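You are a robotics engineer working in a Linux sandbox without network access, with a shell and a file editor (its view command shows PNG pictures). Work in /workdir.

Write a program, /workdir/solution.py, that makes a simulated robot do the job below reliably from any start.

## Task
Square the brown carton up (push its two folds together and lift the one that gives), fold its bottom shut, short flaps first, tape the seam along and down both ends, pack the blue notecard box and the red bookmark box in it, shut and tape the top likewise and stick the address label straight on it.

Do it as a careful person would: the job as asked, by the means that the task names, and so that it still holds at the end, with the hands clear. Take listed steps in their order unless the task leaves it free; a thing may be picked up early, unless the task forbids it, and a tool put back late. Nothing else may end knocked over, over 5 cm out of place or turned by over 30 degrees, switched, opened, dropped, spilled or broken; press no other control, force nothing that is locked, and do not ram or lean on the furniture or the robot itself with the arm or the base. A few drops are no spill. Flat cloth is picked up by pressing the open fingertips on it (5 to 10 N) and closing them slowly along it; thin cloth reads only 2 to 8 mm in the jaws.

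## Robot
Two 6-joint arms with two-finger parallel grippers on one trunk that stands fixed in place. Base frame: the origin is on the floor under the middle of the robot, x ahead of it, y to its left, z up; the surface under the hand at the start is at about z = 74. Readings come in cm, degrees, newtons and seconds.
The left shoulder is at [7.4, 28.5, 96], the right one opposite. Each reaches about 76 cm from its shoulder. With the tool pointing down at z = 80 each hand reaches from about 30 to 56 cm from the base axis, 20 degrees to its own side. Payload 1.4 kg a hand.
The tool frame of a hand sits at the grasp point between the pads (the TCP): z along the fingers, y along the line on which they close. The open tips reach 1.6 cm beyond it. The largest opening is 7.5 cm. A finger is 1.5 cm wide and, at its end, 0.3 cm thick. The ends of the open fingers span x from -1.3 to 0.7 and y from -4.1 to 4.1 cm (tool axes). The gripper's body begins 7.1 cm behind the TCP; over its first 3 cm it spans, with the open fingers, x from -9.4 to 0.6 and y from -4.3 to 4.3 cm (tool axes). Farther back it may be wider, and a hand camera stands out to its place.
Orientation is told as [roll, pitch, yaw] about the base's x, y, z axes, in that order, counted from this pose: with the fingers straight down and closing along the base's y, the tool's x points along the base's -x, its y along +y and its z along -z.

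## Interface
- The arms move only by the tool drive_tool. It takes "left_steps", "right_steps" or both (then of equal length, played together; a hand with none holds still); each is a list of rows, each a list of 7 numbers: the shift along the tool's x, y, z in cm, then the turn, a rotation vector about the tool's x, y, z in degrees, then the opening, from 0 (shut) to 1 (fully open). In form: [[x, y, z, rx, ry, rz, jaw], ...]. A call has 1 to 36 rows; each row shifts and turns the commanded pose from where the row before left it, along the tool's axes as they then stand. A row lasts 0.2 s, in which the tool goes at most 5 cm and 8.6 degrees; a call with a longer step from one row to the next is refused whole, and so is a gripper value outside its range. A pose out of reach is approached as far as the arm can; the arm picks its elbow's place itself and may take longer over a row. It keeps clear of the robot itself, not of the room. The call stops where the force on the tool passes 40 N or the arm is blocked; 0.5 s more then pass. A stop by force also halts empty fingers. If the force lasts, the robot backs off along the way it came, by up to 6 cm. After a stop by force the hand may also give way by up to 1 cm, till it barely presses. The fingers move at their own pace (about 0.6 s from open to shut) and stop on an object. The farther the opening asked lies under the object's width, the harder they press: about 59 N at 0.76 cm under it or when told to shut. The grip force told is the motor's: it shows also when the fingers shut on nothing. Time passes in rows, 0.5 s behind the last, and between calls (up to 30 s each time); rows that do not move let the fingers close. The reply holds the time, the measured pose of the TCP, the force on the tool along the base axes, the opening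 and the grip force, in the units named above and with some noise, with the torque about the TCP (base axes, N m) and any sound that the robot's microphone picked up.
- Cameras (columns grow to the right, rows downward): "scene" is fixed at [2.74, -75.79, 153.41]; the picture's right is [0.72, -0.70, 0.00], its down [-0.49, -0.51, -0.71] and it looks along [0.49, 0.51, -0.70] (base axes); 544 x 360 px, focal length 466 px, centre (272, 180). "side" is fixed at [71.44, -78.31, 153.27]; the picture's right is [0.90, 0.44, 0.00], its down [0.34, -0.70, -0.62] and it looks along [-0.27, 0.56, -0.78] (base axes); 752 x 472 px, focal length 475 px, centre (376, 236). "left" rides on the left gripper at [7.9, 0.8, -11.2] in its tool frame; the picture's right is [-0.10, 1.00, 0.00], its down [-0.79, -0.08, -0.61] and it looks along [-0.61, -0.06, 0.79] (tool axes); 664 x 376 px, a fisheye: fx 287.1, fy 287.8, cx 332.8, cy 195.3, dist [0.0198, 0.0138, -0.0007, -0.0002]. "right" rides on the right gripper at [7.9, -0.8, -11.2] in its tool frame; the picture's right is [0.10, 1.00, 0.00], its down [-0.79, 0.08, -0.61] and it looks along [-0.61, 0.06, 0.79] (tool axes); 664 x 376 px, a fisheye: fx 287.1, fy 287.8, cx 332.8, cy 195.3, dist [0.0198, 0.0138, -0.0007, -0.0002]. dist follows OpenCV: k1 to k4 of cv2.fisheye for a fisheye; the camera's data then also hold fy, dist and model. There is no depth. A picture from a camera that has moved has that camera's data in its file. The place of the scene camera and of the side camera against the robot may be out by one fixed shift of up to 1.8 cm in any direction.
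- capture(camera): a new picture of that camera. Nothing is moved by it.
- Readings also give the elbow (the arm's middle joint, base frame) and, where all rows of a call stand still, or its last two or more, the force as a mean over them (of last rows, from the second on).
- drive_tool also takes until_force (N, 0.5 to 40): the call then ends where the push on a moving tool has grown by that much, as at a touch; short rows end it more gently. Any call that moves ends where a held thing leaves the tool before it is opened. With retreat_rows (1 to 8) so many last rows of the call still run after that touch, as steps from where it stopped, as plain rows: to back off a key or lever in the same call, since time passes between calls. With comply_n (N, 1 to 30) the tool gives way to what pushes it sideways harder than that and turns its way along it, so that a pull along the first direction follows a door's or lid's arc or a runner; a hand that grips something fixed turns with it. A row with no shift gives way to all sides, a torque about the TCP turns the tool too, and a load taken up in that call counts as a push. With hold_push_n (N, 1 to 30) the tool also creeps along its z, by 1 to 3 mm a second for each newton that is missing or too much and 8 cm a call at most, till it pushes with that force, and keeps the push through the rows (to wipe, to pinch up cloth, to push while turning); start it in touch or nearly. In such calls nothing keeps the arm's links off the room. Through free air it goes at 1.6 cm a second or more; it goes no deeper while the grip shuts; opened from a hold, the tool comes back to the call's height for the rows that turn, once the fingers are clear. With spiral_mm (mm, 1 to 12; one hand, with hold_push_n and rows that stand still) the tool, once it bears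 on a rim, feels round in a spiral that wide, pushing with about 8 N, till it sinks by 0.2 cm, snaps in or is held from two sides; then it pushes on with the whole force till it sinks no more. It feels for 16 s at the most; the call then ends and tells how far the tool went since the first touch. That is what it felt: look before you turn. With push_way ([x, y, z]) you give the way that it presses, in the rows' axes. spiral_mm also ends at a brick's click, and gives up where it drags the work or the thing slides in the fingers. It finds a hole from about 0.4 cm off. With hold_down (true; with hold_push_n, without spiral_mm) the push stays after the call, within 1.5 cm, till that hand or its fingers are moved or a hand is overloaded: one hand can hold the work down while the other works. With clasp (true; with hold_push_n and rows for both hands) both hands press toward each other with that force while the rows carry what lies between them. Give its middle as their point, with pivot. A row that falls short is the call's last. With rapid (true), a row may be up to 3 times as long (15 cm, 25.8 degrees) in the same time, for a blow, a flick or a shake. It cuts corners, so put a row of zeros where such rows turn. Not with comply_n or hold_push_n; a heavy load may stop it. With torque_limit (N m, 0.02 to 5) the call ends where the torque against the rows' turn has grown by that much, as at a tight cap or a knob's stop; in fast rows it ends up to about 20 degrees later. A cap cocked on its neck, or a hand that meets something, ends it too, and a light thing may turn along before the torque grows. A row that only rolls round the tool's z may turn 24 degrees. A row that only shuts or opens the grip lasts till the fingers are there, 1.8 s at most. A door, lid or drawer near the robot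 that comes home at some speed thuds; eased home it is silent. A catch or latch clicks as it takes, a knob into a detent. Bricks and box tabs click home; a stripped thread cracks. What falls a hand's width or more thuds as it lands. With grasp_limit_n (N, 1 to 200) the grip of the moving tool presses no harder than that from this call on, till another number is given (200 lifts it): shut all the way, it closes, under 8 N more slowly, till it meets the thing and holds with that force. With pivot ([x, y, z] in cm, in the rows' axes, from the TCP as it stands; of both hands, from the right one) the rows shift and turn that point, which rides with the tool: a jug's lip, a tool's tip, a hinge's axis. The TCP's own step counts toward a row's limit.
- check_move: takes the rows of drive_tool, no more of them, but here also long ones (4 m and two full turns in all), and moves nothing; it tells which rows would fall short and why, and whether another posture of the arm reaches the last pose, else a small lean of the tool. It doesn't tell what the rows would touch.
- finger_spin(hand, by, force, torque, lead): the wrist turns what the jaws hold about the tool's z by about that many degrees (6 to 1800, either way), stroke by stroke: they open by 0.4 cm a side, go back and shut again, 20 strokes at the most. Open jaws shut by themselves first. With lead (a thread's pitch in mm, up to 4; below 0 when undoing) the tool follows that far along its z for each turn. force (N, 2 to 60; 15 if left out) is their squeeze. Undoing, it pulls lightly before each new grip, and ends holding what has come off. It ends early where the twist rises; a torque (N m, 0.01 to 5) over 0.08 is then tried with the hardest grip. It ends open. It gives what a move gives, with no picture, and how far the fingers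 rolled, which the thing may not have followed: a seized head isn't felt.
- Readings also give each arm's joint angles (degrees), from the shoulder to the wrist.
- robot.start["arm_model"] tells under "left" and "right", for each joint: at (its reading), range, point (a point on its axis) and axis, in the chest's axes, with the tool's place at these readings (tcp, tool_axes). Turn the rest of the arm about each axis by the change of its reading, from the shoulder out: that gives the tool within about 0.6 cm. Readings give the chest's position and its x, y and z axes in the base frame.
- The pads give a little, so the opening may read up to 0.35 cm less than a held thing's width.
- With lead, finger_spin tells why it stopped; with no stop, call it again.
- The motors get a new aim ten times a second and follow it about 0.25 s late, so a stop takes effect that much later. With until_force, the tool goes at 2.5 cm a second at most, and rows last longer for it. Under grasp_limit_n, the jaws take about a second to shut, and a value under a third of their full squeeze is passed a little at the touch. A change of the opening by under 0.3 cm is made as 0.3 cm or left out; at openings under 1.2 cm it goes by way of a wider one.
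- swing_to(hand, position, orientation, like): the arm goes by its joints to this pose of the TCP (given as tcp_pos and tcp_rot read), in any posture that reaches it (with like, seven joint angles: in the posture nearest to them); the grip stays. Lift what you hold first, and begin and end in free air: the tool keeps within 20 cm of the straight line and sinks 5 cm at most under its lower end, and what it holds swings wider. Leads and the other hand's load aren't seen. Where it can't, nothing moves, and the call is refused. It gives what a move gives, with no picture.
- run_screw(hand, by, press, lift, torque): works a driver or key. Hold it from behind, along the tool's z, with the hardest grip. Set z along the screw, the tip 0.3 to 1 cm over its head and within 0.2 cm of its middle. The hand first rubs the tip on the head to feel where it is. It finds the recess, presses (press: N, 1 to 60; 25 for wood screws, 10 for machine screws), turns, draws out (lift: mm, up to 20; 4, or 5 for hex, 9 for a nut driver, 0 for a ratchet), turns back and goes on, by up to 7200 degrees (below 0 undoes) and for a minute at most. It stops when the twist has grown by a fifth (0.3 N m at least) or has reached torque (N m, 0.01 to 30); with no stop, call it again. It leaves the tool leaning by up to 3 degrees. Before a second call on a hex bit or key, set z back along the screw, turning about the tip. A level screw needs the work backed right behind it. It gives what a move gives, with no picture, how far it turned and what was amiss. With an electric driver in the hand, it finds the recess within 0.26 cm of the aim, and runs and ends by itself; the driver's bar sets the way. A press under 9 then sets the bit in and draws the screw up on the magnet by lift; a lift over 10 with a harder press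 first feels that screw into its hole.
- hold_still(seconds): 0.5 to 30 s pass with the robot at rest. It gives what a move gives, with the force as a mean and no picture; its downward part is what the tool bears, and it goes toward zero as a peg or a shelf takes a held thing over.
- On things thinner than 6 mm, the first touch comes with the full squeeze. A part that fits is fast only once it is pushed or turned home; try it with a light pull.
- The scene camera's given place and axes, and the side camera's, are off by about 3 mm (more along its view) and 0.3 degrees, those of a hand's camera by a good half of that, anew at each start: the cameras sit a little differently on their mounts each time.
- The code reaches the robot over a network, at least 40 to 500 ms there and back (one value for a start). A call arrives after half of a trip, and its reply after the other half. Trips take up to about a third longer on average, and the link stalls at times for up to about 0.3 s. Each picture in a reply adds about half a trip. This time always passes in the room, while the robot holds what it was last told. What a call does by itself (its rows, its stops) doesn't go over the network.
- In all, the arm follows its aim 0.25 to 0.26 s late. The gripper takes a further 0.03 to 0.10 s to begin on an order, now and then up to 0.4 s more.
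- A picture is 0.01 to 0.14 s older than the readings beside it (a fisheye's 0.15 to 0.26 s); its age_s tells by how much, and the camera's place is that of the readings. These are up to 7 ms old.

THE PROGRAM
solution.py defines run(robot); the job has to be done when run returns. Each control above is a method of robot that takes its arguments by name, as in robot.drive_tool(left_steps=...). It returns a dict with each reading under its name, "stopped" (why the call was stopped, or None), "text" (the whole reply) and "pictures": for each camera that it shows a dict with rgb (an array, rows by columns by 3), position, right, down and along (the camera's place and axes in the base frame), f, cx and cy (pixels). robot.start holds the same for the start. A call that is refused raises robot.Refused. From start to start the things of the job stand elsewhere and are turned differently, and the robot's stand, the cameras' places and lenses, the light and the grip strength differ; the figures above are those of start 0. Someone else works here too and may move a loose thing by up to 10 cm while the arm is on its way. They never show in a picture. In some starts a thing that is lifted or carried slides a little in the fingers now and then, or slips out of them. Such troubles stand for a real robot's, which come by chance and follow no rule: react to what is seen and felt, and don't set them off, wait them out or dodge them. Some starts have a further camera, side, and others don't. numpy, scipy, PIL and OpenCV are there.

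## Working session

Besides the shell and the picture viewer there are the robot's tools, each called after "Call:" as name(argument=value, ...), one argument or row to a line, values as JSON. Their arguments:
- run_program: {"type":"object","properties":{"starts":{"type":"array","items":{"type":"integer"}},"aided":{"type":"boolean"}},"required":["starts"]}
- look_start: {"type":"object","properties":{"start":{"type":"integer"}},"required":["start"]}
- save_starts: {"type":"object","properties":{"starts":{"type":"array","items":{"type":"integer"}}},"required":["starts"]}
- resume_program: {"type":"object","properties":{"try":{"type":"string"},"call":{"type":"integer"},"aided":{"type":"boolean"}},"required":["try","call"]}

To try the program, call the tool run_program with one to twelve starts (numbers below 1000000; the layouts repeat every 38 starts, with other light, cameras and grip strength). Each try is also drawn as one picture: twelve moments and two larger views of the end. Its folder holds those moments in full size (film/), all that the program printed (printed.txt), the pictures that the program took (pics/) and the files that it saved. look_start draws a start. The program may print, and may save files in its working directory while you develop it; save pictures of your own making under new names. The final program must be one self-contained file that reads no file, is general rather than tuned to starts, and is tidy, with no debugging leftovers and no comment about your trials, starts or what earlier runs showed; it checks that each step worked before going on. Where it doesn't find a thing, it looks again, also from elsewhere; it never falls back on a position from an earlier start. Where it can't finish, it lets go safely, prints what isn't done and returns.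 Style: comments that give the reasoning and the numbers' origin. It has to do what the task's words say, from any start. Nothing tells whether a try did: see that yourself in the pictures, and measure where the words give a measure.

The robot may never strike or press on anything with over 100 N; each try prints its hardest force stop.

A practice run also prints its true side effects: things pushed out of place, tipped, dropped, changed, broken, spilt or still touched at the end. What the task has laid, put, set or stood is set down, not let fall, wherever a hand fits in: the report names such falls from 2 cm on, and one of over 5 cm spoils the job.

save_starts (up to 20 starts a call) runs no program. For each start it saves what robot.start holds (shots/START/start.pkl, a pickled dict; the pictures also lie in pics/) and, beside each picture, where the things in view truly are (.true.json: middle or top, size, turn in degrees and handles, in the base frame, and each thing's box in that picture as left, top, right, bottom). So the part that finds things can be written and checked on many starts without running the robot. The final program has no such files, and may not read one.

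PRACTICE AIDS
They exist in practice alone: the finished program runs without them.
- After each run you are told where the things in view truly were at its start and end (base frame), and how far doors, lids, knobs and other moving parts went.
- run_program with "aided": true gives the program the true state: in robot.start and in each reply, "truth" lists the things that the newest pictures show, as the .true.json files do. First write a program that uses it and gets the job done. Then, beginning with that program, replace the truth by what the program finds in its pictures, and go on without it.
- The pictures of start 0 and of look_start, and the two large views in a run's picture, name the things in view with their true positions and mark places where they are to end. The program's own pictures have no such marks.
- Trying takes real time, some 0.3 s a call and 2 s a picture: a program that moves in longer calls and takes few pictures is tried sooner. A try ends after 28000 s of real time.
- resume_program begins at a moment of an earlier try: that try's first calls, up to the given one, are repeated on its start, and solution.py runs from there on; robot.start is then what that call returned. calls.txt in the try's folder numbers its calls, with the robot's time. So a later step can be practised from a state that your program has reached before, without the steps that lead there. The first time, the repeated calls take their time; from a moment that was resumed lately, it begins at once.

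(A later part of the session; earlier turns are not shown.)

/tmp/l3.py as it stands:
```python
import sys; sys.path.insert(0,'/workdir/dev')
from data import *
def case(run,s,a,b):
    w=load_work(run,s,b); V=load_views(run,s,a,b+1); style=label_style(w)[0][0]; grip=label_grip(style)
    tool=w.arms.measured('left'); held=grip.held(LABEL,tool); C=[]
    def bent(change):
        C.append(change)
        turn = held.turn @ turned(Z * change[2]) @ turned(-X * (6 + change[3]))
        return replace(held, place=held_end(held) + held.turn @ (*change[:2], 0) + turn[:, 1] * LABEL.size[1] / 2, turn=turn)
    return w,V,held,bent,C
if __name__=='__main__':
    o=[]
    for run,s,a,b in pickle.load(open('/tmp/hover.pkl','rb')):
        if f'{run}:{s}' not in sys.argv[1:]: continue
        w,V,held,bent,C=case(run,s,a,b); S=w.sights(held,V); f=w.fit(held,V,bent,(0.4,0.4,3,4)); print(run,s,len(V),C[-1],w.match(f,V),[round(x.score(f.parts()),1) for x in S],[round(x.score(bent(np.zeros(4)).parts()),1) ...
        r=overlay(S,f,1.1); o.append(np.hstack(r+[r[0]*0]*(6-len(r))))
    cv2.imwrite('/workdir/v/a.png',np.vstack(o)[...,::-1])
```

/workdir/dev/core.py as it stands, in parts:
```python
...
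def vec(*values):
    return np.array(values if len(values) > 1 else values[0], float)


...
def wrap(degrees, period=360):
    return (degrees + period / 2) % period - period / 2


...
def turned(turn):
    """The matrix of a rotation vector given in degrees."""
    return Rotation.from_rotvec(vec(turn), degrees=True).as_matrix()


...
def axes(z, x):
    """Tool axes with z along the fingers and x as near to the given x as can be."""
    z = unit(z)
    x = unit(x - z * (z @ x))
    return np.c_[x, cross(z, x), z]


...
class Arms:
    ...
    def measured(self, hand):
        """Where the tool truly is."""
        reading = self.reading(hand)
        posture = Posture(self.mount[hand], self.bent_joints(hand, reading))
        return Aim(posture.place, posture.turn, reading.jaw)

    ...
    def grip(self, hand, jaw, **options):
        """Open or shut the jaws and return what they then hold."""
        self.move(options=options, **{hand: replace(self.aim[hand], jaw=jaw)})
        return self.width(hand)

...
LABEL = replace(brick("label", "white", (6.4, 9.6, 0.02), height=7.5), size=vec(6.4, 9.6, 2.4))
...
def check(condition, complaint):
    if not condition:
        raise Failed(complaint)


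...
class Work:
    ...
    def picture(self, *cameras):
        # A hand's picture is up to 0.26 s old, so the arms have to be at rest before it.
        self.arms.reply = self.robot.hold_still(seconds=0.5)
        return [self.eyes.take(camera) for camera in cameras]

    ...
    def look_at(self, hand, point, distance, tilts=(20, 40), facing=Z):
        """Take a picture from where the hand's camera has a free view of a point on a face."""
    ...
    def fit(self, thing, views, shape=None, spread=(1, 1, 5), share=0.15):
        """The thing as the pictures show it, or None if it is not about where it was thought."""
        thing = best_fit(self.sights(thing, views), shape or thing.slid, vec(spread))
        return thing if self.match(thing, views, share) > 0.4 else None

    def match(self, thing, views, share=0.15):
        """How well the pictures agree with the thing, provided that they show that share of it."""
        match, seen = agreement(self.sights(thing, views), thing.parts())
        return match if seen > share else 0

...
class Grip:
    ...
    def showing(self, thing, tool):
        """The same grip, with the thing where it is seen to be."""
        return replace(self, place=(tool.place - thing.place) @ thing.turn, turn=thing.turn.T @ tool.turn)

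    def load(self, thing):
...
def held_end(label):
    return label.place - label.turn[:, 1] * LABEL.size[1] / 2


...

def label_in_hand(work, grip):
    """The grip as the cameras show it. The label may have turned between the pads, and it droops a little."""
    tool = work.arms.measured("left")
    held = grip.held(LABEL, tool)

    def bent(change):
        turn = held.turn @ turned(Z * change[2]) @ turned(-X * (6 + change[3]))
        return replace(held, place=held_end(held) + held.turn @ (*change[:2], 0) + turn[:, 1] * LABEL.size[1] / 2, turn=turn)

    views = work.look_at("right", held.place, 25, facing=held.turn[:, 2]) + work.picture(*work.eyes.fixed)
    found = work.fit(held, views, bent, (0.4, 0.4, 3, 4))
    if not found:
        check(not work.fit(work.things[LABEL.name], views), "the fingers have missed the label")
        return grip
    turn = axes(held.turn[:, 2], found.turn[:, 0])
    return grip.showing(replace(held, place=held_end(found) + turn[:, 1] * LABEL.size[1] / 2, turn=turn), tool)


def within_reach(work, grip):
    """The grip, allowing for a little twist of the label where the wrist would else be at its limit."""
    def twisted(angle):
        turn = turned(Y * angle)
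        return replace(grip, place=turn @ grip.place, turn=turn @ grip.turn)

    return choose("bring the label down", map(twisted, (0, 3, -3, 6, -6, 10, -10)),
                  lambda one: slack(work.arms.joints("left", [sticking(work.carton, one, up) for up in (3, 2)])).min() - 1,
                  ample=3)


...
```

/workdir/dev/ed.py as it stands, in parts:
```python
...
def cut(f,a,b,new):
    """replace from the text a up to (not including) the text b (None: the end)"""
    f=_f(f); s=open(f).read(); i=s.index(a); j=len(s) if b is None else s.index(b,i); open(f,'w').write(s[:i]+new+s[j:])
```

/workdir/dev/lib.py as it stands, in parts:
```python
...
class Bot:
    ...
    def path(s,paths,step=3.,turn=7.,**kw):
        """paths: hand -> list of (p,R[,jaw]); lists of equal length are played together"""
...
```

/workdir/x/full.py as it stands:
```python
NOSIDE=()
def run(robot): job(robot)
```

View /workdir/v/a.png

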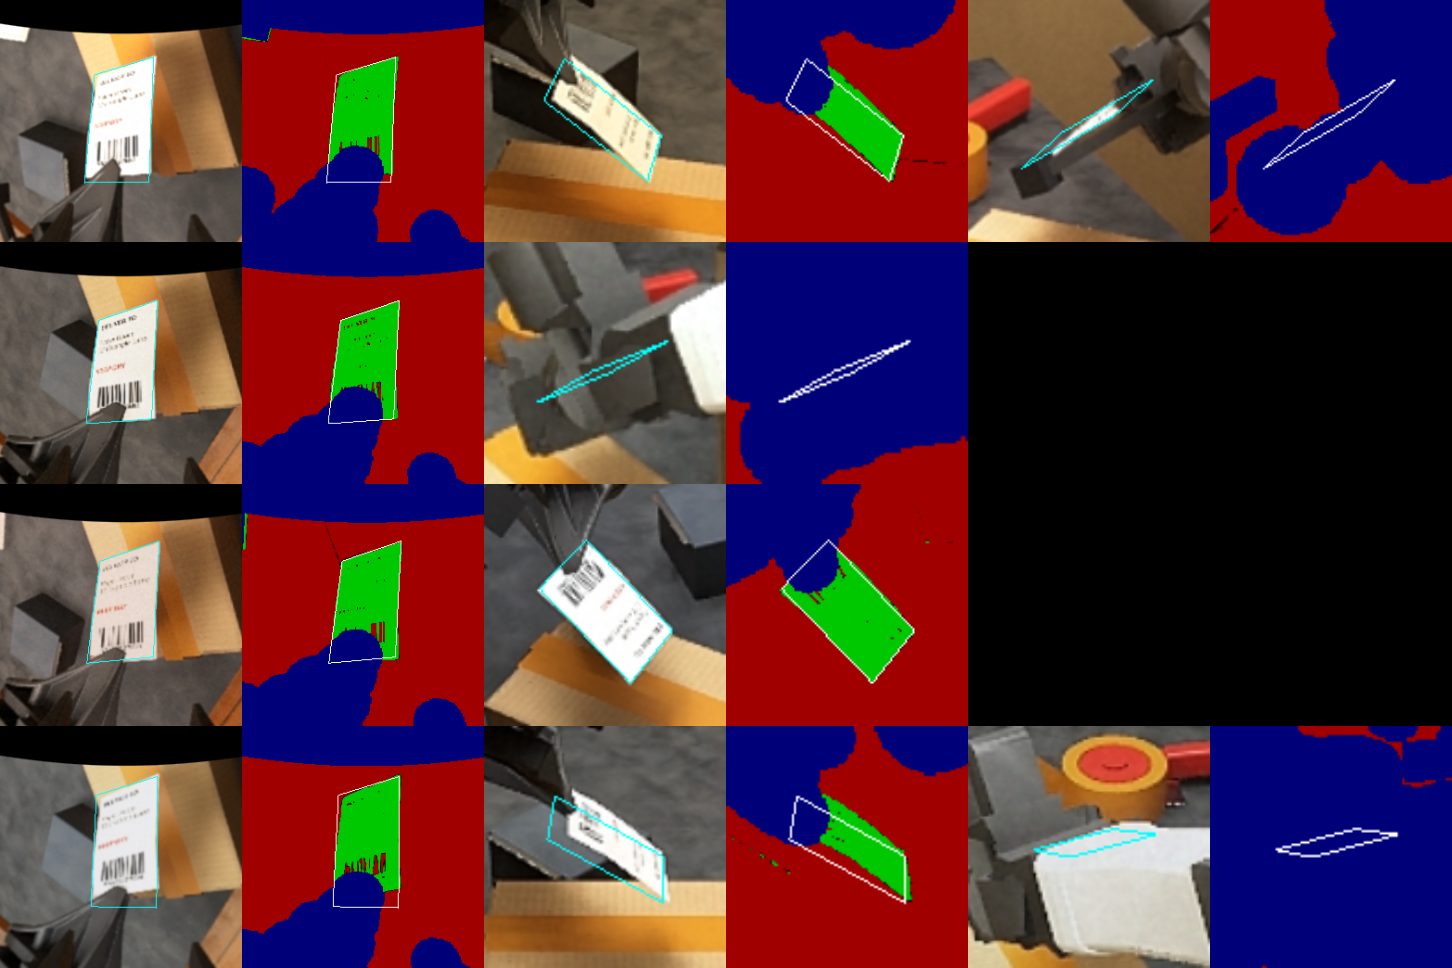

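```bash
cd /workdir && cat > /tmp/l4.py <<'E'
import sys; sys.path.insert(0,'/tmp')
from l3 import *
R=[]
for run,s,a,b in pickle.load(open('/tmp/hover.pkl','rb')):
    if run<99: continue
    w,V,held,bent,C=case(run,s,a,b); t=w.T['address label']; c=w.carton
    H=[v for v in V if v.place[2]<135]
    def err(f): return wrap(f.yaw-t['yaw']+90,180),((f.place-vec(t['centre'])-w.off)@c.turn)[1]
    o=[*err(held)]
    for views,sp,dr in((V,(0.4,0.4,3,4),0),(H,(0.4,0.4,3,4),0),(H,(0.4,0.4,3,1e-3),1.5)):
        f=w.fit(held,views,lambda ch:bent(ch+(0,0,0,dr)),sp) if views else None
        o+=[*err(f),w.match(f,views)] if f else [np.nan]*3
    R.append(o); print(run,s,len(V),len(H),np.round(o,1),flush=True)
R=np.array(R); print(np.nanmean(R,0),np.nanstd(R,0),np.nanmax(abs(R),0),sep='\n')
E
python3 /tmp/l4.py
```

```text
99 10 3 1 [45.3  2.8 63.   1.5  0.7 54.8  2.   0.7 72.7  0.7  0.7]
99 14 2 1 [45.6  2.6 64.4  1.5  0.7 59.6  1.8  0.7 77.1  0.6  0.7]
99 16 3 1 [-89.9  -0.   89.3  -0.2   0.9  89.6  -0.3   1.   90.   -0.3   1. ]
99 18 2 1 [-69.2  -1.3 -88.5  -0.2   1.  -89.8  -0.    1.  -89.6  -0.1   1. ]
99 19 3 1 [45.   2.5 65.2 -0.5  0.6 56.4  1.7  0.7 72.6  0.7  0.7]
99 20 2 1 [88.6  0.1 88.7 -0.2  0.9 89.3 -0.3  0.9 89.7 -0.3  0.9]
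99 21 3 1 [46.5  2.3 81.7 -0.2  0.8 53.7  1.9  0.7 70.5  0.7  0.6]
99 22 2 1 [-69.7  -1.3 -88.6   0.    0.9 -89.6   0.1   1.  -89.    0.1   1. ]
99 42 2 1 [-69.   -1.6 -89.2  -0.1   0.9 -89.3  -0.1   0.9 -88.8  -0.2   0.9]
99 49 2 1 [ 89.6   0.1 -89.4  -0.1   1.  -89.4  -0.1   1.  -89.4  -0.1   1. ]
99 53 2 1 [45.   2.3 75.7 -0.1  0.7 51.1  1.9  0.6 73.9  0.6  0.6]
99 83 3 1 [67.8  1.6 88.2 -0.   0.9 88.5  0.1  0.9 89.2 -0.2  0.9]
100 23 2 1 [ 89.7  -0.1 -89.8   0.    0.9 -89.7   0.    0.9 -89.3  -0.    0.9]
100 25 2 1 [ 88.4   0.2  88.6  -0.1   0.9  88.6  -0.1   0.9 -89.   -0.3   0.9]
100 26 3 1 [88.9  0.5 88.   0.1  0.8 89.5 -0.1  0.9 89.8 -0.2  0.9]
100 27 2 1 [88.8  0.1 89.2 -0.3  0.9 89.2 -0.3  0.9 89.4 -0.4  1. ]
100 28 3 1 [89.2 -0.2 88.9 -0.2  1.  89.7 -0.2  1.  89.2 -0.2  1. ]
100 30 2 1 [89.   0.  89.2 -0.1  0.9 89.4 -0.1  0.9 89.6 -0.2  0.9]
100 31 3 1 [ 89.6  -0.3  89.7  -0.    0.9  89.9  -0.1   0.9 -89.6  -0.1   0.9]
100 34 2 1 [ 89.7   0.7 -89.9  -0.1   0.9  89.5  -0.    0.9 -89.7  -0.1   0.9]
100 35 3 1 [ 89.9   0.  -89.7  -0.    0.9 -89.5  -0.1   0.9 -89.3  -0.1   0.9]
100 36 2 1 [ 88.9   0.3  89.8  -0.2   0.9  89.9  -0.1   0.9 -90.   -0.2   1. ]
100 37 3 2 [ 89.9  -0.3  89.4  -0.1   0.8  89.2  -0.1   0.8 -89.3  -0.3   0.8]
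101 10 2 1 [ 89.8   0.  -89.4   0.    0.9 -89.4   0.    0.9 -89.2  -0.    0.9]
101 12 2 1 [ 88.7   0.1 -90.    0.    0.9  89.8   0.    0.9  89.6   0.    0.9]
101 24 3 1 [89.5  0.1 89.8 -0.   1.  90.   0.   1.  90.  -0.   1. ]
101 29 3 1 [ 88.8  -0.3  89.8  -0.1   1.   90.   -0.1   1.  -90.   -0.1   1. ]
101 31 3 1 [88.2 -0.  89.4  0.   0.9 89.4 -0.   0.9 89.9 -0.1  0.9]
101 35 2 1 [88.3  0.3 89.4 -0.   0.9 89.7 -0.   0.9 89.7 -0.1  0.9]
101 36 2 1 [ 88.8   0.2 -89.7  -0.1   0.9 -89.7  -0.1   0.9 -89.4  -0.2   0.9]
101 5 3 1 [89.  -0.2 89.7 -0.2  0.9 89.6 -0.2  0.9 89.7 -0.2  0.9]
102 10 3 1 [88.7 -0.  89.6  0.   1.  89.5  0.   0.9 89.4  0.   0.9]
102 13 3 1 [88.2  0.2 89.1 -0.1  1.  89.1 -0.1  1.  89.1 -0.1  1. ]
102 24 3 1 [ 89.4   0.2 -89.9   0.    1.  -89.8   0.1   1.  -89.6   0.    1. ]
102 25 2 1 [ 88.6   0.2  89.1  -0.2   0.9  89.1  -0.2   0.9 -90.   -0.3   0.9]
102 32 2 1 [ 89.1   0.2  89.9  -0.3   0.9  89.9  -0.3   0.9 -90.   -0.3   0.9]
102 48 2 1 [ 88.7   0.4 -89.5   0.1   0.9 -89.5   0.1   0.9 -89.5   0.1   0.9]
102 59 2 1 [ 89.9  -0.1  89.6  -0.1   1.   89.7  -0.1   1.  -90.   -0.2   1. ]
102 7 3 1 [ 88.9   0.2  89.1  -0.1   0.9  89.4  -0.1   0.9 -90.   -0.2   0.9]
104 108 3 1 [ 89.4   0.   85.5   0.4   0.7  89.8  -0.1   0.9 -89.8  -0.2   0.9]
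[66.74  0.31 33.14 -0.    0.9  40.43  0.17  0.9  -6.49 -0.04  0.9 ]
[49.33  0.97 80.54  0.37  0.1  75.88  0.65  0.09 87.46  0.29  0.09]
[89.94  2.83 89.97  1.54  0.97 89.97  1.98  0.97 89.99  0.73  0.98]
```

```bash
cd /workdir && PYTHONPATH=dev python3 - <<'E'
from ed import *
cut('80','def label_in_hand','def within_reach','''def label_in_hand(work, grip):
    """The grip as the other hand's camera shows it, for the label may have turned between the pads."""
    tool = work.arms.measured("left")
    held = grip.held(LABEL, tool)

    def slid(change):
        # Its own weight bends it down by 7.5 degrees.
        turn = held.turn @ turned(Z * change[2]) @ turned(-X * 7.5)
        return replace(held, place=held_end(held) + held.turn @ (*change[:2], 0) + turn[:, 1] * LABEL.size[1] / 2, turn=turn)

    # The fixed cameras are calibrated on the table; this high above it they can be 2 cm out.
    views = work.look_at("right", held.place, 25, facing=held.turn[:, 2])
    found = work.fit(held, views, slid, (0.4, 0.4, 3))
    if not found:
        views += work.picture(*work.eyes.fixed)
        check(not work.fit(work.things[LABEL.name], views), "the fingers have missed the label")
        return grip
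    turn = axes(held.turn[:, 2], found.turn[:, 0])
    return grip.showing(replace(held, place=held_end(found) + turn[:, 1] * LABEL.size[1] / 2, turn=turn), tool)


''')
E
python3 dev/build.py x/full.py; cat dev/all.sh; (bash dev/all.sh > /tmp/all.txt 2>&1 &) ; cat src/20_eyes.py
```

```text
cd /workdir
python3 -u dev/mock.py $(seq 0 2 37) > /tmp/m0.txt & python3 -u dev/mock.py $(seq 1 2 37) > /tmp/m1.txt; wait
sort -n /tmp/m0.txt /tmp/m1.txt | sed -E 's/ [0-9]+r [0-9]+p//; s/take the @[-0-9,]+=0.4#5\/[0-9]+s/LS/' | awk 'NF>4' | cut -c1-300

# ---------------------------------------------------------------- the cameras

class View:
    """A picture with its camera's place, axes (right, down, along) and lens."""

    def __init__(self, camera, picture):
        self.camera = camera
        self.rgb = picture["rgb"]
        self.place = vec(picture["position"])
        self.turn = Rotation.from_matrix(np.c_[picture["right"], picture["down"], picture["along"]]).as_matrix()
        self.focal = vec(picture["f"], picture.get("fy", picture["f"]))
        self.middle = vec(picture["cx"], picture["cy"])
        self.bend = [*picture["dist"][::-1], 1] if picture.get("model") == "fisheye" else None
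        # Pixels that show the robot itself or what it holds.
        self.hidden = np.zeros(self.rgb.shape[:2], np.uint8)
        self.joints = None
        self.table_tint, self.table_light = np.zeros(3), 4.6

    def pixels(self, points):
        p = (points - self.place) @ self.turn
        if self.bend is None:
            return self.middle + self.focal * p[..., :2] / np.maximum(p[..., 2:], 1e-3)
        across = np.linalg.norm(p[..., :2], axis=-1, keepdims=True) + 1e-9
        angle = np.arctan2(across, p[..., 2:])
        return self.middle + self.focal * p[..., :2] / across * angle * np.polyval(self.bend, angle ** 2)

    def sample(self, points):
        """The colours seen at a grid of points, and where the view of them is free."""
        at = self.pixels(points).astype(np.float32)
        colours = cv2.remap(self.rgb.astype(np.float32), at, None, cv2.INTER_LINEAR)
        free = cv2.remap(1 - self.hidden.astype(np.float32), at, None, cv2.INTER_LINEAR) > 0.99
        rays = points - self.place
        # A fisheye's picture ends in a black rim some 62 degrees off its axis.
        return colours, free & (rays @ self.turn[:, 2] > cos(60) * np.linalg.norm(rays, axis=-1))

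    def hide(self, centres, radii):
        around = np.arange(0, 360, 24)[:, None]
        for centre, radius in zip(centres, radii):
            ray = centre - self.place
            far = np.linalg.norm(ray)
            if far > radius + 0.3 and ray @ self.turn[:, 2] > 0:
                a, b, _ = axes(ray, self.turn[:, 0] + 1e-3).T
                rim = centre + (a * cos(around) + b * sin(around)) * radius / np.sqrt(1 - (radius / far) ** 2)
                cv2.fillPoly(self.hidden, [np.clip(self.pixels(rim), -3000, 3000).astype(np.int32)], 1)


# The robot's mast and its head, as balls (x, y, z, radius): they may stand before a fixed camera.
MAST = vec([(-6, 0, z, 4.5) for z in range(95, 150, 5)] + [(-2, y, 155, 7.5) for y in (-8, -3, 3, 8)])


class Eyes:
    """Takes pictures and puts their cameras where they truly are."""

    def __init__(self, robot, arms):
        self.robot, self.arms = robot, arms
        pictures = robot.start["pictures"]
        self.fixed = [camera for camera in ("scene", "side") if camera in pictures]
        # Each camera's place and axes, as told and as found: in its tool's frame, or else the room's.
        self.told = {}
        for camera in (*HANDS, *self.fixed):
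            view = View(camera, pictures.get(camera) or robot.capture(camera=camera)["pictures"][camera])
            tool = arms.reading(camera) if camera in HANDS else Aim(np.zeros(3), np.eye(3))
            self.told[camera] = ((view.place - tool.place) @ tool.turn, tool.turn.T @ view.turn)
        self.seat = dict(self.told)

    def take(self, camera):
        view = View(camera, self.robot.capture(camera=camera)["pictures"][camera])
        if camera in HANDS:
            place, turn = self.told[camera]
            turn = view.turn @ turn.T
            view.joints = self.arms.bent_joints(camera, Aim(view.place - turn @ place, turn))
        self.locate(view)
        for hand in HANDS:
            own = hand == camera
            joints = view.joints if own else self.arms.joints(hand, self.arms.measured(hand))
            centres, radii = self.arms.balls(hand, joints, self.arms.reading(hand).jaw)
            view.hide(centres, radii + (0.35 if own else 1.2))
        view.hide(MAST[:, :3], MAST[:, 3])
        table_in(view)
        return view

    def locate(self, view):
        view.place, view.turn = self.seat[view.camera]
        if view.camera in HANDS:
            tool = Posture(self.arms.mount[view.camera], view.joints)
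            view.place, view.turn = tool.place + tool.turn @ view.place, tool.turn @ view.turn


def tint_and_light(colours):
    """Log colour split into a part that shade does not change and the brightness."""
    logs = np.log(colours + 6)
    light = logs.mean(axis=-1)
    return logs - light[..., None], light


# ---------------------------------------------------------------- calibration

# The readings of the arms are off by some degrees a joint, which puts the fingers centimetres
# from where they are believed to be. The table's mottled top serves as a target: the same spot,
# seen from many postures, has to come out at the same place.
PER_CM = 3
PLAN = np.stack(np.broadcast_arrays(*np.ix_(np.arange(14, 96, 1 / PER_CM), np.arange(-78, 54, 1 / PER_CM)),
                                    TABLE), axis=-1)
# Postures of the right arm (the left one mirrors them) in which each joint takes widely different
# angles while the camera looks at the table and the hand stays 15 cm above it.
SURVEY = vec((-25, 6, 84, 75, -18, -6), (-26, -26, 147, -3, 31, -86), (-24, -12, 130, 48, 70, -1),
             (-19, 18, 116, 65, 53, 100), (3, 24, 68, 73, -11, 67), (34, 42, 43, 69, 5, -102),
             (55, 22, 111, 61, -45, -96), (63, 21, 115, 27, -74, -61))
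MIRROR = {"left": vec(-1, 1, 1, 1, -1, -1), "right": np.ones(6)}


def table_in(view):
    """On the plan's grid: the brightness seen and where that is bare table. Notes the table's colour."""
    colours, free = view.sample(PLAN)
    rays = PLAN - view.place
    free &= -rays[..., 2] > 0.4 * np.linalg.norm(rays, axis=-1)
    tint, light = tint_and_light(colours)
    grey = free & (np.abs(tint).max(axis=-1) < 0.25) & (light > 3) & (light < 5.3)
    if grey.sum() < 300:
        return light, np.zeros_like(grey)
    view.table_tint, view.table_light = np.median(tint[grey], axis=0), np.median(light[grey])
    bare = free & (np.abs(tint - view.table_tint).max(axis=-1) < 0.1) & (np.abs(light - view.table_light) < 0.6)
    return light, cv2.erode(bare.astype(np.uint8), np.ones((5, 5), np.uint8)) > 0


def mottling(view):
    light, bare = table_in(view)
    bare = bare.astype(np.float32)
    fine, coarse = (cv2.GaussianBlur(light * bare, (0, 0), cm * PER_CM)
                    / (cv2.GaussianBlur(bare, (0, 0), cm * PER_CM) + 1e-4) for cm in (0.25, 1.2))
    return np.clip(fine - coarse, -0.07, 0.07) * bare, bare


def same_spots(first, second, reach):
    """Pairs of places on the plan at which two pictures show the same 8 cm patch of table."""
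    half, reach, pitch = 4 * PER_CM, int(reach * PER_CM), 5 * PER_CM
    size = 2 * half + 1
    shared = np.minimum(*(cv2.blur(bare, (size, size)) for _, bare in (first, second))) > 0.85
    first, second = np.pad(first[0], half), np.pad(second[0], half + reach)
    pairs = []
    for i, j in np.argwhere(shared[::pitch, ::pitch]) * pitch:
        likeness = cv2.matchTemplate(second[i:i + size + 2 * reach, j:j + size + 2 * reach],
                                     first[i:i + size, j:j + size], cv2.TM_CCOEFF_NORMED)
        a, b = np.unravel_index(likeness.argmax(), likeness.shape)
        if likeness[a, b] > 0.65 and 0 < a < 2 * reach and 0 < b < 2 * reach:
            low, top, high = np.c_[likeness[a - 1:a + 2, b], likeness[a, b - 1:b + 2]]
            peak = vec(a, b) - reach + (high - low) / (2 * (2 * top - low - high) + 1e-9)
            pairs.append((PLAN[i, j], PLAN[i, j] + np.r_[peak, 0] / PER_CM))
    return vec(pairs).reshape(-1, 2, 3)


def calibrate(eyes, views):
    """Find the arms' mounts and the cameras' seats. Returns the matches and their median error."""
    cameras = [*HANDS, *eyes.fixed]
    # Expected errors in cm and degrees. An arm: joint offsets, shoulder's place, its lean.
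    # A camera: place and turn. Each picture's joints may have some play of their own.
    spread = [[3] * 6 + [0.7] * 3 + [1] * 2] * 2 + [[0.15] * 3 + [0.2] * 3] * 2
    spread += [[1] * 3 + [0.3] * 3] * len(eyes.fixed) + [[0.08] * 6 * len(views)]
    cuts, spread = np.cumsum([len(s) for s in spread])[:-1], np.concatenate(spread)

    def placed(guess):
        parts = np.split(guess * spread, cuts)
        for hand, e in zip(HANDS, parts):
            eyes.arms.mount[hand] = Mount(BELIEVED[hand].place + e[6:9], turned([*e[9:], 0]), e[:6])
        places, turns = np.zeros((len(views), 3)), np.zeros((len(views), 3, 3))
        for camera, e in zip(cameras, parts[2:]):
            place, turn = eyes.seat[camera] = eyes.told[camera][0] + e[:3], turned(e[3:]) @ eyes.told[camera][1]
            own = [k for k, view in enumerate(views) if view.camera == camera]
            if camera in HANDS:
                tool = Posture(eyes.arms.mount[camera],
                               vec([views[k].joints for k in own]) + parts[-1].reshape(-1, 6)[own])
                place, turn = tool.place + tool.turn @ place, tool.turn @ turn
            places[own], turns[own] = place, turn
        return places, turns

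    def misses(guess):
        places, turns = placed(guess)
        directions = np.einsum("nkij,nkj->nki", turns[pairs], rays)
        stretch = (TABLE - places[pairs][..., 2]) / directions[..., 2]
        spots = places[pairs] + directions * stretch[..., None]
        # Divided by the stretch, or the fit would gain by shrinking the whole scene.
        return (spots[:, 0, :2] - spots[:, 1, :2]) / stretch.mean(axis=1)[:, None]

    def costs(guess):
        e = misses(guess) / tolerance
        return np.r_[(e / (1 + (e ** 2).sum(axis=1, keepdims=True) / 2) ** 0.4).ravel(), guess]

    guess = np.zeros(len(spread))
    for reach, tolerance in ((8, 1), (3, 0.25), (1.2, 0.07)):
        patterns = [mottling(view) for view in views]
        pairs, rays = [], []
        for i, j in combinations(range(len(views)), 2):
            spots = same_spots(patterns[i], patterns[j], reach)
            if len(spots) >= 3:
                pairs += [(i, j)] * len(spots)
                rays += [[(spot - views[k].place) @ views[k].turn for spot, k in zip(two, (i, j))]
                         for two in spots]
        if len(pairs) < 30:
            return len(pairs), np.inf
        pairs, rays = np.array(pairs), vec(rays)
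        guess = least_squares(costs, guess, max_nfev=20).x
        for view, place, turn in zip(views, *placed(guess)):
            view.place, view.turn = place, turn
    return len(pairs), np.median(np.abs(misses(guess)))
```

```bash
sleep 570; cat /tmp/m0.txt /tmp/m1.txt | wc -l
```

```text
38
```

```bash
sleep 5; cat /tmp/all.txt; pgrep -f mock.py
```

```text
0 ok 400c 32s close the@42,-16,124=1.5#8/6s
3 ok 373c 34s close the@43,-22,127=2.0#8/14s
10 ok 377c 22s > #17 carry blue by travel -0.1 lb47-label@0:-0.1 lb47-red boo@6:1.4
12 ok 378c 62s close the@47,-16,130=1.3#8/13s tape the @46,-14,130=1.6#3/16s close the@47,-8,135=2.1#8/15s
16 ok 381c 32s close the@43,-22,127=2.0#8/12s
18 ok 378c 22s > #17 carry blue by travel 0.2 lb46-label f@9:0.2 lb46-label@7:0.7
21 ok 381c 56s close the@47,-16,130=1.3#8/12s tape the @46,-14,130=1.6#3/16s close the@47,-8,135=2.1#8/14s
22 ok 373c 16s > #27 carry blue by travel -0.7 lb47-label@8:-0.7 lb47-label f@10:0.8
24 ok 393c 58s close the@47,-16,130=1.3#8/12s tape the @46,-14,130=1.6#3/15s close the@47,-15,130=2.0#8/16s
25 ok 389c 57s close the@47,-16,130=1.3#8/11s tape the @46,-14,130=1.6#3/14s close the@47,-20,124=1.5#8/13s > #27 carry blue by travel -0.2 lb44-label@5:-0.2 lb44-label f@7:-0.1
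27 ok 384c 34s close the@44,-21,130=1.9#8/12s
28 ok 374c 26s > #17 carry blue by travel -0.1 lb47-label@5:-0.1 lb47-label f@7:0.6
29 ok 400c 37s drag the =0.9/0s square th=0.8/0s raise the@38,-22,97=0.6#2/1s close the@42,-20,127=1.5#8/8s
31 ok 390c 63s close the@47,-16,130=1.3#8/13s tape the @46,-14,130=1.6#3/16s close the@47,-8,135=2.1#8/15s
32 ok 373c 29s bring_fla@39,-18,100=1.4#5/3s bring_fla@39,-18,100=1.4#5/2s close the@45,-18,127=1.3#8/4s pack the @38,-4,91=1.4#0/0s close the@45,-20,127=1.3#8/6s
35 ok 377c 22s > #17 carry blue by travel -0.2 lb47-label@6:-0.2 lb46-red boo@7:1.4
```

Call:
run_program(
  starts=[101,104,108,110,111,112,113,114,115,116,117,118],
  aided=true,
)

```text
start 101: the program ran to its end; ended at 1331 s after 693 calls; force stops 0; side effects: none; picture: runs/106_start101/film.png
truly, at the start (base frame, cm): brown carton middle [51.7, -23.9, 74.2], turned -73.0 degrees; blue notecard box middle [42.7, -3.3, 75.6], turned 128.0 degrees; brown carton inside top [47.7, -25.1, 81.6], turned -73.0 degrees; red bookmark box middle [42.5, 15.9, 75.3], turned 171.0 degrees; address label middle [56.7, 7.4, 81.5], turned -66.0 degrees; brown carton left bottom flap middle [43.0, -23.1, 74.8], turned to 0.0 degrees (shut 90.0, open 0.0); brown carton front bottom flap middle [43.6, -26.4, 74.2], turned to 0.0 degrees (shut 90.0, open 0.0); brown carton left wall middle [50.8, -20.8, 74.8], turned to 2.0 degrees (shut 90.0, open 0.0); brown carton back bottom flap middle [47.7, -40.3, 75.1], turned to 0.0 degrees (shut 90.0, open 0.0); brown carton back wall middle [55.9, -37.8, 75.1], turned to 178.0 degrees (shut 90.0, open 0.0); brown carton left top flap middle [58.6, -18.5, 74.8], turned to 0.0 degrees (shut 90.0, open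 0.0); brown carton front top flap middle [59.9, -21.5, 74.2], turned to 0.0 degrees (shut 90.0, open 0.0); teal stream sample card middle [55.1, 63.2, 75.7], turned -89.0 degrees; brown carton back top flap middle [64.0, -35.4, 75.1], turned to 0.0 degrees (shut 90.0, open 0.0); pink blossom sample card middle [55.1, 71.0, 75.7], turned -90.0 degrees
truly, at the end (base frame, cm): brown carton middle [52.0, -12.4, 79.0], turned -49.0 degrees; address label middle [43.7, -19.3, 84.0], turned -139.0 degrees; brown carton back wall middle [40.9, -22.3, 79.0], turned to 91.5 degrees (shut 90.0, open 0.0); brown carton back top flap middle [43.7, -19.9, 83.8], turned to 90.2 degrees (shut 90.0, open 0.0); brown carton left top flap middle [42.0, -12.0, 83.4], turned to 89.9 degrees (shut 90.0, open 0.0); brown carton back bottom flap middle [43.7, -19.9, 74.2], turned to 90.0 degrees (shut 90.0, open 0.0); brown carton right top flap middle [50.9, -22.7, 83.4], turned to 89.9 degrees (shut 90.0, open 0.0); brown carton left wall middle [39.5, -9.3, 79.0], turned to 88.5 degrees (shut 90.0, open 0.0); brown carton front top flap middle [49.2, -14.8, 83.8], turned to 90.2 degrees (shut 90.0, open 0.0); brown carton right wall middle [53.4, -25.5, 79.0], turned to 88.5 degrees (shut 90.0, open 0.0)
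truly, parts that move: brown carton left bottom flap turns from 90 (shut) to 0 (open) degrees: 0 at the start, -18 to 143.3 on the way, 89.7 at the end; brown carton front bottom flap turns from 90 (shut) to 0 (open) degrees: 0 at the start, -1.1 to 90.3 on the way, 90 at the end; brown carton left wall turns from 90 (shut) to 0 (open) degrees: 2 at the start, 2 to 100 on the way, 88.5 at the end; brown carton back bottom flap turns from 90 (shut) to 0 (open) degrees: 0 at the start, -16.4 to 90.3 on the way, 90 at the end; brown carton back wall turns from 90 (shut) to 0 (open) degrees: 178 at the start, 80 to 178 on the way, 91.5 at the end; brown carton left top flap turns from 90 (shut) to 0 (open) degrees: 0 at the start, -18.7 to 140 on the way, 89.9 at the end; brown carton front top flap turns from 90 (shut) to 0 (open) degrees: 0 at the start, -14.5 to 90.3 on the way, 90.2 at the end; brown carton back top flap turns from 90 (shut) to 0 (open) degrees: 0 at the start, -0.9 to 90.3 on the way, 90.2 at the end

start 104: the program ran to its end; ended at 1441 s after 721 calls; force stops 1, the hardest at 40 N; side effects: none; picture: runs/106_start104/film.png
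truly, at the start (base frame, cm): brown carton middle [41.6, -24.8, 74.2], turned -90.0 degrees; blue notecard box middle [37.0, -6.1, 75.6], turned 62.0 degrees; brown carton inside top [37.4, -24.8, 81.6], turned -90.0 degrees; red bookmark box middle [31.9, 11.7, 75.3], turned -59.0 degrees; address label middle [51.7, -1.0, 81.5], turned -90.0 degrees; brown carton front bottom flap middle [33.1, -24.8, 74.2], turned to 0.0 degrees (shut 90.0, open 0.0); brown carton left bottom flap middle [33.5, -21.5, 74.8], turned to 0.0 degrees (shut 90.0, open 0.0); brown carton back bottom flap middle [33.1, -39.2, 75.1], turned to 0.0 degrees (shut 90.0, open 0.0); brown carton left wall middle [41.6, -21.5, 74.8], turned to 2.0 degrees (shut 90.0, open 0.0); brown carton right bottom flap middle [33.5, -42.5, 74.4], turned to -0.0 degrees (shut 90.0, open 0.0); brown carton back wall middle [41.6, -39.2, 75.1], turned to 178.0 degrees (shut 90.0, open 0.0); brown carton right wall middle [41.6, -42.5, 74.4], turned to 2.0 degrees (shut 90.0, open 0.0); brown carton left top flap middle [49.7, -21.5, 74.8], turned to 0.0 degrees (shut 90.0, open 0.0); label feeder middle [55.2, -1.0, 77.7], turned -90.0 degrees; brown carton front top flap middle [50.1, -24.8, 74.2], turned to 0.0 degrees (shut 90.0, open 0.0); brown carton back top flap middle [50.1, -39.2, 75.1], turned to 0.0 degrees (shut 90.0, open 0.0)
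truly, at the end (base frame, cm): brown carton middle [47.9, -8.6, 79.0], turned -45.0 degrees; address label middle [39.7, -16.2, 84.0], turned -136.0 degrees; brown carton back wall middle [37.6, -19.3, 79.0], turned to 91.5 degrees (shut 90.0, open 0.0); brown carton back top flap middle [40.2, -16.7, 83.8], turned to 90.3 degrees (shut 90.0, open 0.0); brown carton left top flap middle [37.9, -8.9, 83.4], turned to 90.0 degrees (shut 90.0, open 0.0); brown carton back bottom flap middle [40.2, -16.7, 74.2], turned to 90.0 degrees (shut 90.0, open 0.0); brown carton right top flap middle [47.6, -19.0, 83.4], turned to 90.0 degrees (shut 90.0, open 0.0); teal stream sample card middle [45.1, 58.2, 75.7], turned -89.0 degrees; brown carton left wall middle [35.2, -6.4, 79.0], turned to 88.5 degrees (shut 90.0, open 0.0); brown carton right wall middle [50.2, -21.6, 79.0], turned to 88.5 degrees (shut 90.0, open 0.0); red tape gun middle [44.6, -62.7, 76.9], turned 10.0 degrees; brown carton front top flap middle [45.3, -11.2, 83.8], turned to 90.3 degrees (shut 90.0, open 0.0); pink blossom sample card middle [45.1, 66.0, 75.7], turned -90.0 degrees
truly, parts that move: brown carton front bottom flap turns from 90 (shut) to 0 (open) degrees: 0 at the start, -1.2 to 90.3 on the way, 90 at the end; brown carton left bottom flap turns from 90 (shut) to 0 (open) degrees: 0 at the start, -29.3 to 143 on the way, 89.7 at the end; brown carton back bottom flap turns from 90 (shut) to 0 (open) degrees: 0 at the start, -14.5 to 90.3 on the way, 90 at the end; brown carton left wall turns from 90 (shut) to 0 (open) degrees: 2 at the start, 2 to 100.8 on the way, 88.5 at the end; brown carton right bottom flap turns from 90 (shut) to 0 (open) degrees: -0 at the start, -0.6 to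 146.8 on the way, 89.7 at the end; brown carton back wall turns from 90 (shut) to 0 (open) degrees: 178 at the start, 79.2 to 178 on the way, 91.5 at the end; brown carton right wall turns from 90 (shut) to 0 (open) degrees: 2 at the start, 2 to 100.8 on the way, 88.5 at the end; brown carton left top flap turns from 90 (shut) to 0 (open) degrees: 0 at the start, -8.9 to 143.1 on the way, 90 at the end

start 108: the program ran to its end; ended at 1362 s after 674 calls; force stops 0; side effects: none; picture: runs/106_start108/film.png
truly, at the start (base frame, cm): brown carton middle [45.9, -22.7, 74.2], turned -74.0 degrees; blue notecard box middle [42.7, 4.0, 75.6], turned -77.0 degrees; brown carton inside top [41.9, -23.9, 81.6], turned -74.0 degrees; red bookmark box middle [47.7, 20.8, 75.3], turned -60.0 degrees; address label middle [53.1, -1.1, 81.5], turned -94.0 degrees; brown carton left bottom flap middle [37.2, -21.8, 74.8], turned to 0.0 degrees (shut 90.0, open 0.0); brown carton front bottom flap middle [37.7, -25.0, 74.2], turned to 0.0 degrees (shut 90.0, open 0.0); brown carton left wall middle [45.1, -19.6, 74.8], turned to 2.0 degrees (shut 90.0, open 0.0); brown carton back bottom flap middle [41.6, -39.0, 75.1], turned to 0.0 degrees (shut 90.0, open 0.0); brown carton right bottom flap middle [42.9, -42.0, 74.4], turned to -0.0 degrees (shut 90.0, open 0.0); brown carton back wall middle [49.8, -36.7, 75.1], turned to 178.0 degrees (shut 90.0, open 0.0); brown carton left top flap middle [52.9, -17.4, 74.8], turned to 0.0 degrees (shut 90.0, open 0.0); brown carton front top flap middle [54.1, -20.5, 74.2], turned to 0.0 degrees (shut 90.0, open 0.0); brown carton back top flap middle [58.0, -34.4, 75.1], turned to 0.0 degrees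 (shut 90.0, open 0.0); teal stream sample card middle [55.1, 63.2, 75.7], turned -89.0 degrees; label feeder middle [56.6, -1.3, 77.7], turned -94.0 degrees
truly, at the end (base frame, cm): brown carton middle [51.9, -12.8, 79.0], turned -49.0 degrees; address label middle [44.6, -19.9, 84.0], turned -137.0 degrees; brown carton back wall middle [40.9, -22.8, 79.0], turned to 91.3 degrees (shut 90.0, open 0.0); brown carton back top flap middle [43.7, -20.4, 83.8], turned to 90.2 degrees (shut 90.0, open 0.0); brown carton left top flap middle [41.9, -12.5, 83.4], turned to 89.9 degrees (shut 90.0, open 0.0); brown carton left wall middle [39.4, -9.7, 79.0], turned to 88.7 degrees (shut 90.0, open 0.0); brown carton front top flap middle [49.1, -15.2, 83.8], turned to 90.2 degrees (shut 90.0, open 0.0); brown carton right wall middle [53.4, -25.9, 79.0], turned to 88.7 degrees (shut 90.0, open 0.0)
truly, parts that move: brown carton left bottom flap turns from 90 (shut) to 0 (open) degrees: 0 at the start, -29.1 to 144 on the way, 89.7 at the end; brown carton front bottom flap turns from 90 (shut) to 0 (open) degrees: 0 at the start, -0.6 to 90.3 on the way, 90 at the end; brown carton left wall turns from 90 (shut) to 0 (open) degrees: 2 at the start, 2 to 104.6 on the way, 88.7 at the end; brown carton back bottom flap turns from 90 (shut) to 0 (open) degrees: 0 at the start, -12 to 90.3 on the way, 90 at the end; brown carton right bottom flap turns from 90 (shut) to 0 (open) degrees: -0 at the start, -1.4 to 146.1 on the way, 89.7 at the end; brown carton back wall turns from 90 (shut) to 0 (open) degrees: 178 at the start, 75.4 to 178 on the way, 91.3 at the end; brown carton left top flap turns from 90 (shut) to 0 (open) degrees: 0 at the start, -18.2 to 142.7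 on the way, 89.9 at the end; brown carton front top flap turns from 90 (shut) to 0 (open) degrees: 0 at the start, -14.1 to 90.3 on the way, 90.2 at the end

start 110: the program ran to its end; ended at 1290 s after 652 calls; force stops 0; side effects: none; picture: runs/106_start110/film.png
truly, at the start (base frame, cm): brown carton middle [41.3, -13.0, 74.2], turned -77.0 degrees; blue notecard box middle [42.9, 22.3, 75.6], turned -25.0 degrees; brown carton inside top [37.2, -13.9, 81.6], turned -77.0 degrees; red bookmark box middle [35.3, 7.4, 75.3], turned 5.0 degrees; address label middle [52.4, 14.5, 81.5], turned -80.0 degrees; brown carton left bottom flap middle [32.7, -11.6, 74.8], turned to 0.0 degrees (shut 90.0, open 0.0); brown carton front bottom flap middle [33.0, -14.8, 74.2], turned to 0.0 degrees (shut 90.0, open 0.0); brown carton left wall middle [40.6, -9.8, 74.8], turned to 2.0 degrees (shut 90.0, open 0.0); brown carton back bottom flap middle [36.2, -29.0, 75.1], turned to 0.0 degrees (shut 90.0, open 0.0); brown carton back wall middle [44.5, -27.1, 75.1], turned to 178.0 degrees (shut 90.0, open 0.0); brown carton left top flap middle [48.5, -8.0, 74.8], turned to 0.0 degrees (shut 90.0, open 0.0); brown carton front top flap middle [49.6, -11.1, 74.2], turned to 0.0 degrees (shut 90.0, open 0.0); brown carton back top flap middle [52.8, -25.2, 75.1], turned to 0.0 degrees (shut 90.0, open 0.0); label feeder middle [55.9, 15.1, 77.7], turned -80.0 degrees; red tape gun middle [49.5, -52.6, 76.9], turned 10.0 degrees
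truly, at the end (base frame, cm): brown carton middle [49.7, -12.1, 79.0], turned -50.0 degrees; address label middle [41.7, -19.0, 84.0], turned -140.0 degrees; brown carton back wall middle [38.6, -22.0, 79.0], turned to 91.6 degrees (shut 90.0, open 0.0); brown carton back top flap middle [41.5, -19.6, 83.8], turned to 90.2 degrees (shut 90.0, open 0.0); brown carton right top flap middle [48.6, -22.4, 83.4], turned to 89.9 degrees (shut 90.0, open 0.0); brown carton back bottom flap middle [41.5, -19.6, 74.2], turned to 90.0 degrees (shut 90.0, open 0.0); brown carton left top flap middle [39.7, -11.7, 83.4], turned to 89.9 degrees (shut 90.0, open 0.0); red tape gun middle [49.6, -52.5, 76.9], turned 10.0 degrees; brown carton right wall middle [51.1, -25.2, 79.0], turned to 88.4 degrees (shut 90.0, open 0.0); brown carton left wall middle [37.3, -8.9, 79.0], turned to 88.4 degrees (shut 90.0, open 0.0); brown carton front top flap middle [46.9, -14.5, 83.8], turned to 90.2 degrees (shut 90.0, open 0.0)
truly, parts that move: brown carton left bottom flap turns from 90 (shut) to 0 (open) degrees: 0 at the start, -18.2 to 143.4 on the way, 89.7 at the end; brown carton front bottom flap turns from 90 (shut) to 0 (open) degrees: 0 at the start, -1 to 90.3 on the way, 90 at the end; brown carton left wall turns from 90 (shut) to 0 (open) degrees: 2 at the start, 2 to 101.2 on the way, 88.4 at the end; brown carton back bottom flap turns from 90 (shut) to 0 (open) degrees: 0 at the start, -11.9 to 90.3 on the way, 90 at the end; brown carton back wall turns from 90 (shut) to 0 (open) degrees: 178 at the start, 78.8 to 178 on the way, 91.6 at the end; brown carton left top flap turns from 90 (shut) to 0 (open) degrees: 0 at the start, -18.3 to 141.9 on the way, 89.9 at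 the end; brown carton front top flap turns from 90 (shut) to 0 (open) degrees: 0 at the start, -14.9 to 90.3 on the way, 90.2 at the end; brown carton back top flap turns from 90 (shut) to 0 (open) degrees: 0 at the start, -0.5 to 90.3 on the way, 90.2 at the end

start 111: the program ran to its end; ended at 1276 s after 627 calls; force stops 0; side effects: none; picture: runs/106_start111/film.png
truly, at the start (base frame, cm): brown carton middle [49.8, -19.5, 74.2], turned -114.0 degrees; blue notecard box middle [39.6, -0.6, 75.6], turned 44.0 degrees; brown carton inside top [46.0, -17.7, 81.6], turned -114.0 degrees; red bookmark box middle [40.4, 15.6, 75.3], turned -74.0 degrees; address label middle [54.9, 9.3, 81.5], turned -119.0 degrees; brown carton front bottom flap middle [42.1, -15.9, 74.2], turned to 0.0 degrees (shut 90.0, open 0.0); brown carton left bottom flap middle [43.8, -13.1, 74.8], turned to 0.0 degrees (shut 90.0, open 0.0); brown carton back bottom flap middle [36.1, -29.1, 75.1], turned to 0.0 degrees (shut 90.0, open 0.0); brown carton right bottom flap middle [35.1, -32.3, 74.4], turned to -0.0 degrees (shut 90.0, open 0.0); brown carton left wall middle [51.2, -16.5, 74.8], turned to 2.0 degrees (shut 90.0, open 0.0); brown carton back wall middle [43.8, -32.6, 75.1], turned to 178.0 degrees (shut 90.0, open 0.0); brown carton right wall middle [42.5, -35.6, 74.4], turned to 2.0 degrees (shut 90.0, open 0.0); brown carton left top flap middle [58.6, -19.8, 74.8], turned to 0.0 degrees (shut 90.0, open 0.0); brown carton front top flap middle [57.6, -23.0, 74.2], turned to 0.0 degrees (shut 90.0, open 0.0); brown carton back top flap middle [51.6, -36.2, 75.1], turned to 0.0 degrees (shut 90.0, open 0.0); brown carton right top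 flap middle [49.9, -39.0, 74.4], turned to -0.0 degrees (shut 90.0, open 0.0)
truly, at the end (base frame, cm): brown carton middle [48.1, -12.6, 79.0], turned -49.0 degrees; address label middle [40.1, -20.1, 84.0], turned -139.0 degrees; brown carton back wall middle [37.2, -22.7, 79.0], turned to 91.6 degrees (shut 90.0, open 0.0); brown carton back top flap middle [40.0, -20.2, 83.8], turned to 90.2 degrees (shut 90.0, open 0.0); brown carton left top flap middle [38.1, -12.3, 83.4], turned to 89.9 degrees (shut 90.0, open 0.0); brown carton right top flap middle [47.2, -23.0, 83.4], turned to 89.9 degrees (shut 90.0, open 0.0); brown carton back bottom flap middle [40.0, -20.2, 74.2], turned to 90.0 degrees (shut 90.0, open 0.0); brown carton left wall middle [35.6, -9.6, 79.0], turned to 88.4 degrees (shut 90.0, open 0.0); brown carton right wall middle [49.7, -25.7, 79.0], turned to 88.4 degrees (shut 90.0, open 0.0); brown carton front top flap middle [45.3, -15.0, 83.8], turned to 90.2 degrees (shut 90.0, open 0.0); red tape gun middle [49.9, -57.7, 76.9], turned 11.0 degrees
truly, parts that move: brown carton front bottom flap turns from 90 (shut) to 0 (open) degrees: 0 at the start, -0.7 to 90.3 on the way, 90 at the end; brown carton left bottom flap turns from 90 (shut) to 0 (open) degrees: 0 at the start, -18.8 to 141.8 on the way, 89.7 at the end; brown carton back bottom flap turns from 90 (shut) to 0 (open) degrees: 0 at the start, -29.7 to 90.3 on the way, 90 at the end; brown carton right bottom flap turns from 90 (shut) to 0 (open) degrees: -0 at the start, -0.2 to 146.2 on the way, 89.7 at the end; brown carton left wall turns from 90 (shut) to 0 (open) degrees: 2 at the start, 2 to 99.3 on the way, 88.4 at the end; brown carton back wall turns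 from 90 (shut) to 0 (open) degrees: 178 at the start, 80.7 to 178 on the way, 91.6 at the end; brown carton right wall turns from 90 (shut) to 0 (open) degrees: 2 at the start, 2 to 99.3 on the way, 88.4 at the end; brown carton left top flap turns from 90 (shut) to 0 (open) degrees: 0 at the start, -18.7 to 140.2 on the way, 89.9 at the end

start 112: the program ran to its end; ended at 1371 s after 663 calls; force stops 0; side effects: none; picture: runs/106_start112/film.png
truly, at the start (base frame, cm): brown carton middle [43.4, -23.0, 74.2], turned -125.0 degrees; blue notecard box middle [35.3, -0.5, 75.6], turned -100.0 degrees; brown carton inside top [40.0, -20.6, 81.6], turned -125.0 degrees; red bookmark box middle [36.5, 14.8, 75.3], turned -111.0 degrees; address label middle [54.1, 6.8, 81.5], turned -63.0 degrees; brown carton back bottom flap middle [28.2, -30.1, 75.1], turned to 0.0 degrees (shut 90.0, open 0.0); brown carton right bottom flap middle [26.7, -33.0, 74.4], turned to -0.0 degrees (shut 90.0, open 0.0); brown carton back wall middle [35.2, -34.9, 75.1], turned to 178.0 degrees (shut 90.0, open 0.0); brown carton front bottom flap middle [36.4, -18.1, 74.2], turned to 0.0 degrees (shut 90.0, open 0.0); brown carton left bottom flap middle [38.6, -15.7, 74.8], turned to 0.0 degrees (shut 90.0, open 0.0); brown carton right wall middle [33.4, -37.6, 74.4], turned to 2.0 degrees (shut 90.0, open 0.0); brown carton left wall middle [45.3, -20.3, 74.8], turned to 2.0 degrees (shut 90.0, open 0.0); brown carton back top flap middle [42.2, -39.7, 75.1], turned to 0.0 degrees (shut 90.0, open 0.0); brown carton right top flap middle [40.1, -42.2, 74.4], turned to -0.0 degrees (shut 90.0, open 0.0); teal stream sample card middle [45.1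, 63.2, 75.7], turned -89.0 degrees; brown carton front top flap middle [50.5, -27.8, 74.2], turned to 0.0 degrees (shut 90.0, open 0.0)
truly, at the end (base frame, cm): brown carton middle [48.8, -12.7, 79.0], turned -49.0 degrees; address label middle [40.5, -20.1, 84.0], turned -140.0 degrees; brown carton back wall middle [37.8, -22.7, 79.0], turned to 91.6 degrees (shut 90.0, open 0.0); brown carton back top flap middle [40.6, -20.3, 83.8], turned to 90.2 degrees (shut 90.0, open 0.0); brown carton left top flap middle [38.8, -12.4, 83.4], turned to 89.9 degrees (shut 90.0, open 0.0); brown carton right top flap middle [47.8, -23.1, 83.4], turned to 89.9 degrees (shut 90.0, open 0.0); brown carton left wall middle [36.3, -9.6, 79.0], turned to 88.4 degrees (shut 90.0, open 0.0); red tape gun middle [44.5, -57.6, 76.9], turned 9.0 degrees; brown carton front top flap middle [46.0, -15.1, 83.8], turned to 90.2 degrees (shut 90.0, open 0.0); brown carton right wall middle [50.2, -25.8, 79.0], turned to 88.4 degrees (shut 90.0, open 0.0); teal stream sample card middle [45.1, 63.2, 75.7], turned -89.0 degrees
truly, parts that move: brown carton back bottom flap turns from 90 (shut) to 0 (open) degrees: 0 at the start, -30.6 to 90.3 on the way, 90 at the end; brown carton right bottom flap turns from 90 (shut) to 0 (open) degrees: -0 at the start, -0.9 to 145.8 on the way, 89.7 at the end; brown carton back wall turns from 90 (shut) to 0 (open) degrees: 178 at the start, 77.9 to 178 on the way, 91.6 at the end; brown carton front bottom flap turns from 90 (shut) to 0 (open) degrees: 0 at the start, -0.7 to 90.3 on the way, 90 at the end; brown carton left bottom flap turns from 90 (shut) to 0 (open) degrees: 0 at the start, -18.8 to 143.5 on the way, 89.7 at the end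; brown carton right wall turns from 90 (shut) to 0 (open) degrees: 2 at the start, 2 to 102.1 on the way, 88.4 at the end; brown carton left wall turns from 90 (shut) to 0 (open) degrees: 2 at the start, 2 to 102.1 on the way, 88.4 at the end; brown carton back top flap turns from 90 (shut) to 0 (open) degrees: 0 at the start, 0 to 90.3 on the way, 90.2 at the end

start 113: the program ran to its end; ended at 1534 s after 689 calls; force stops 2, the hardest at 42 N; side effects: none; picture: runs/106_start113/film.png
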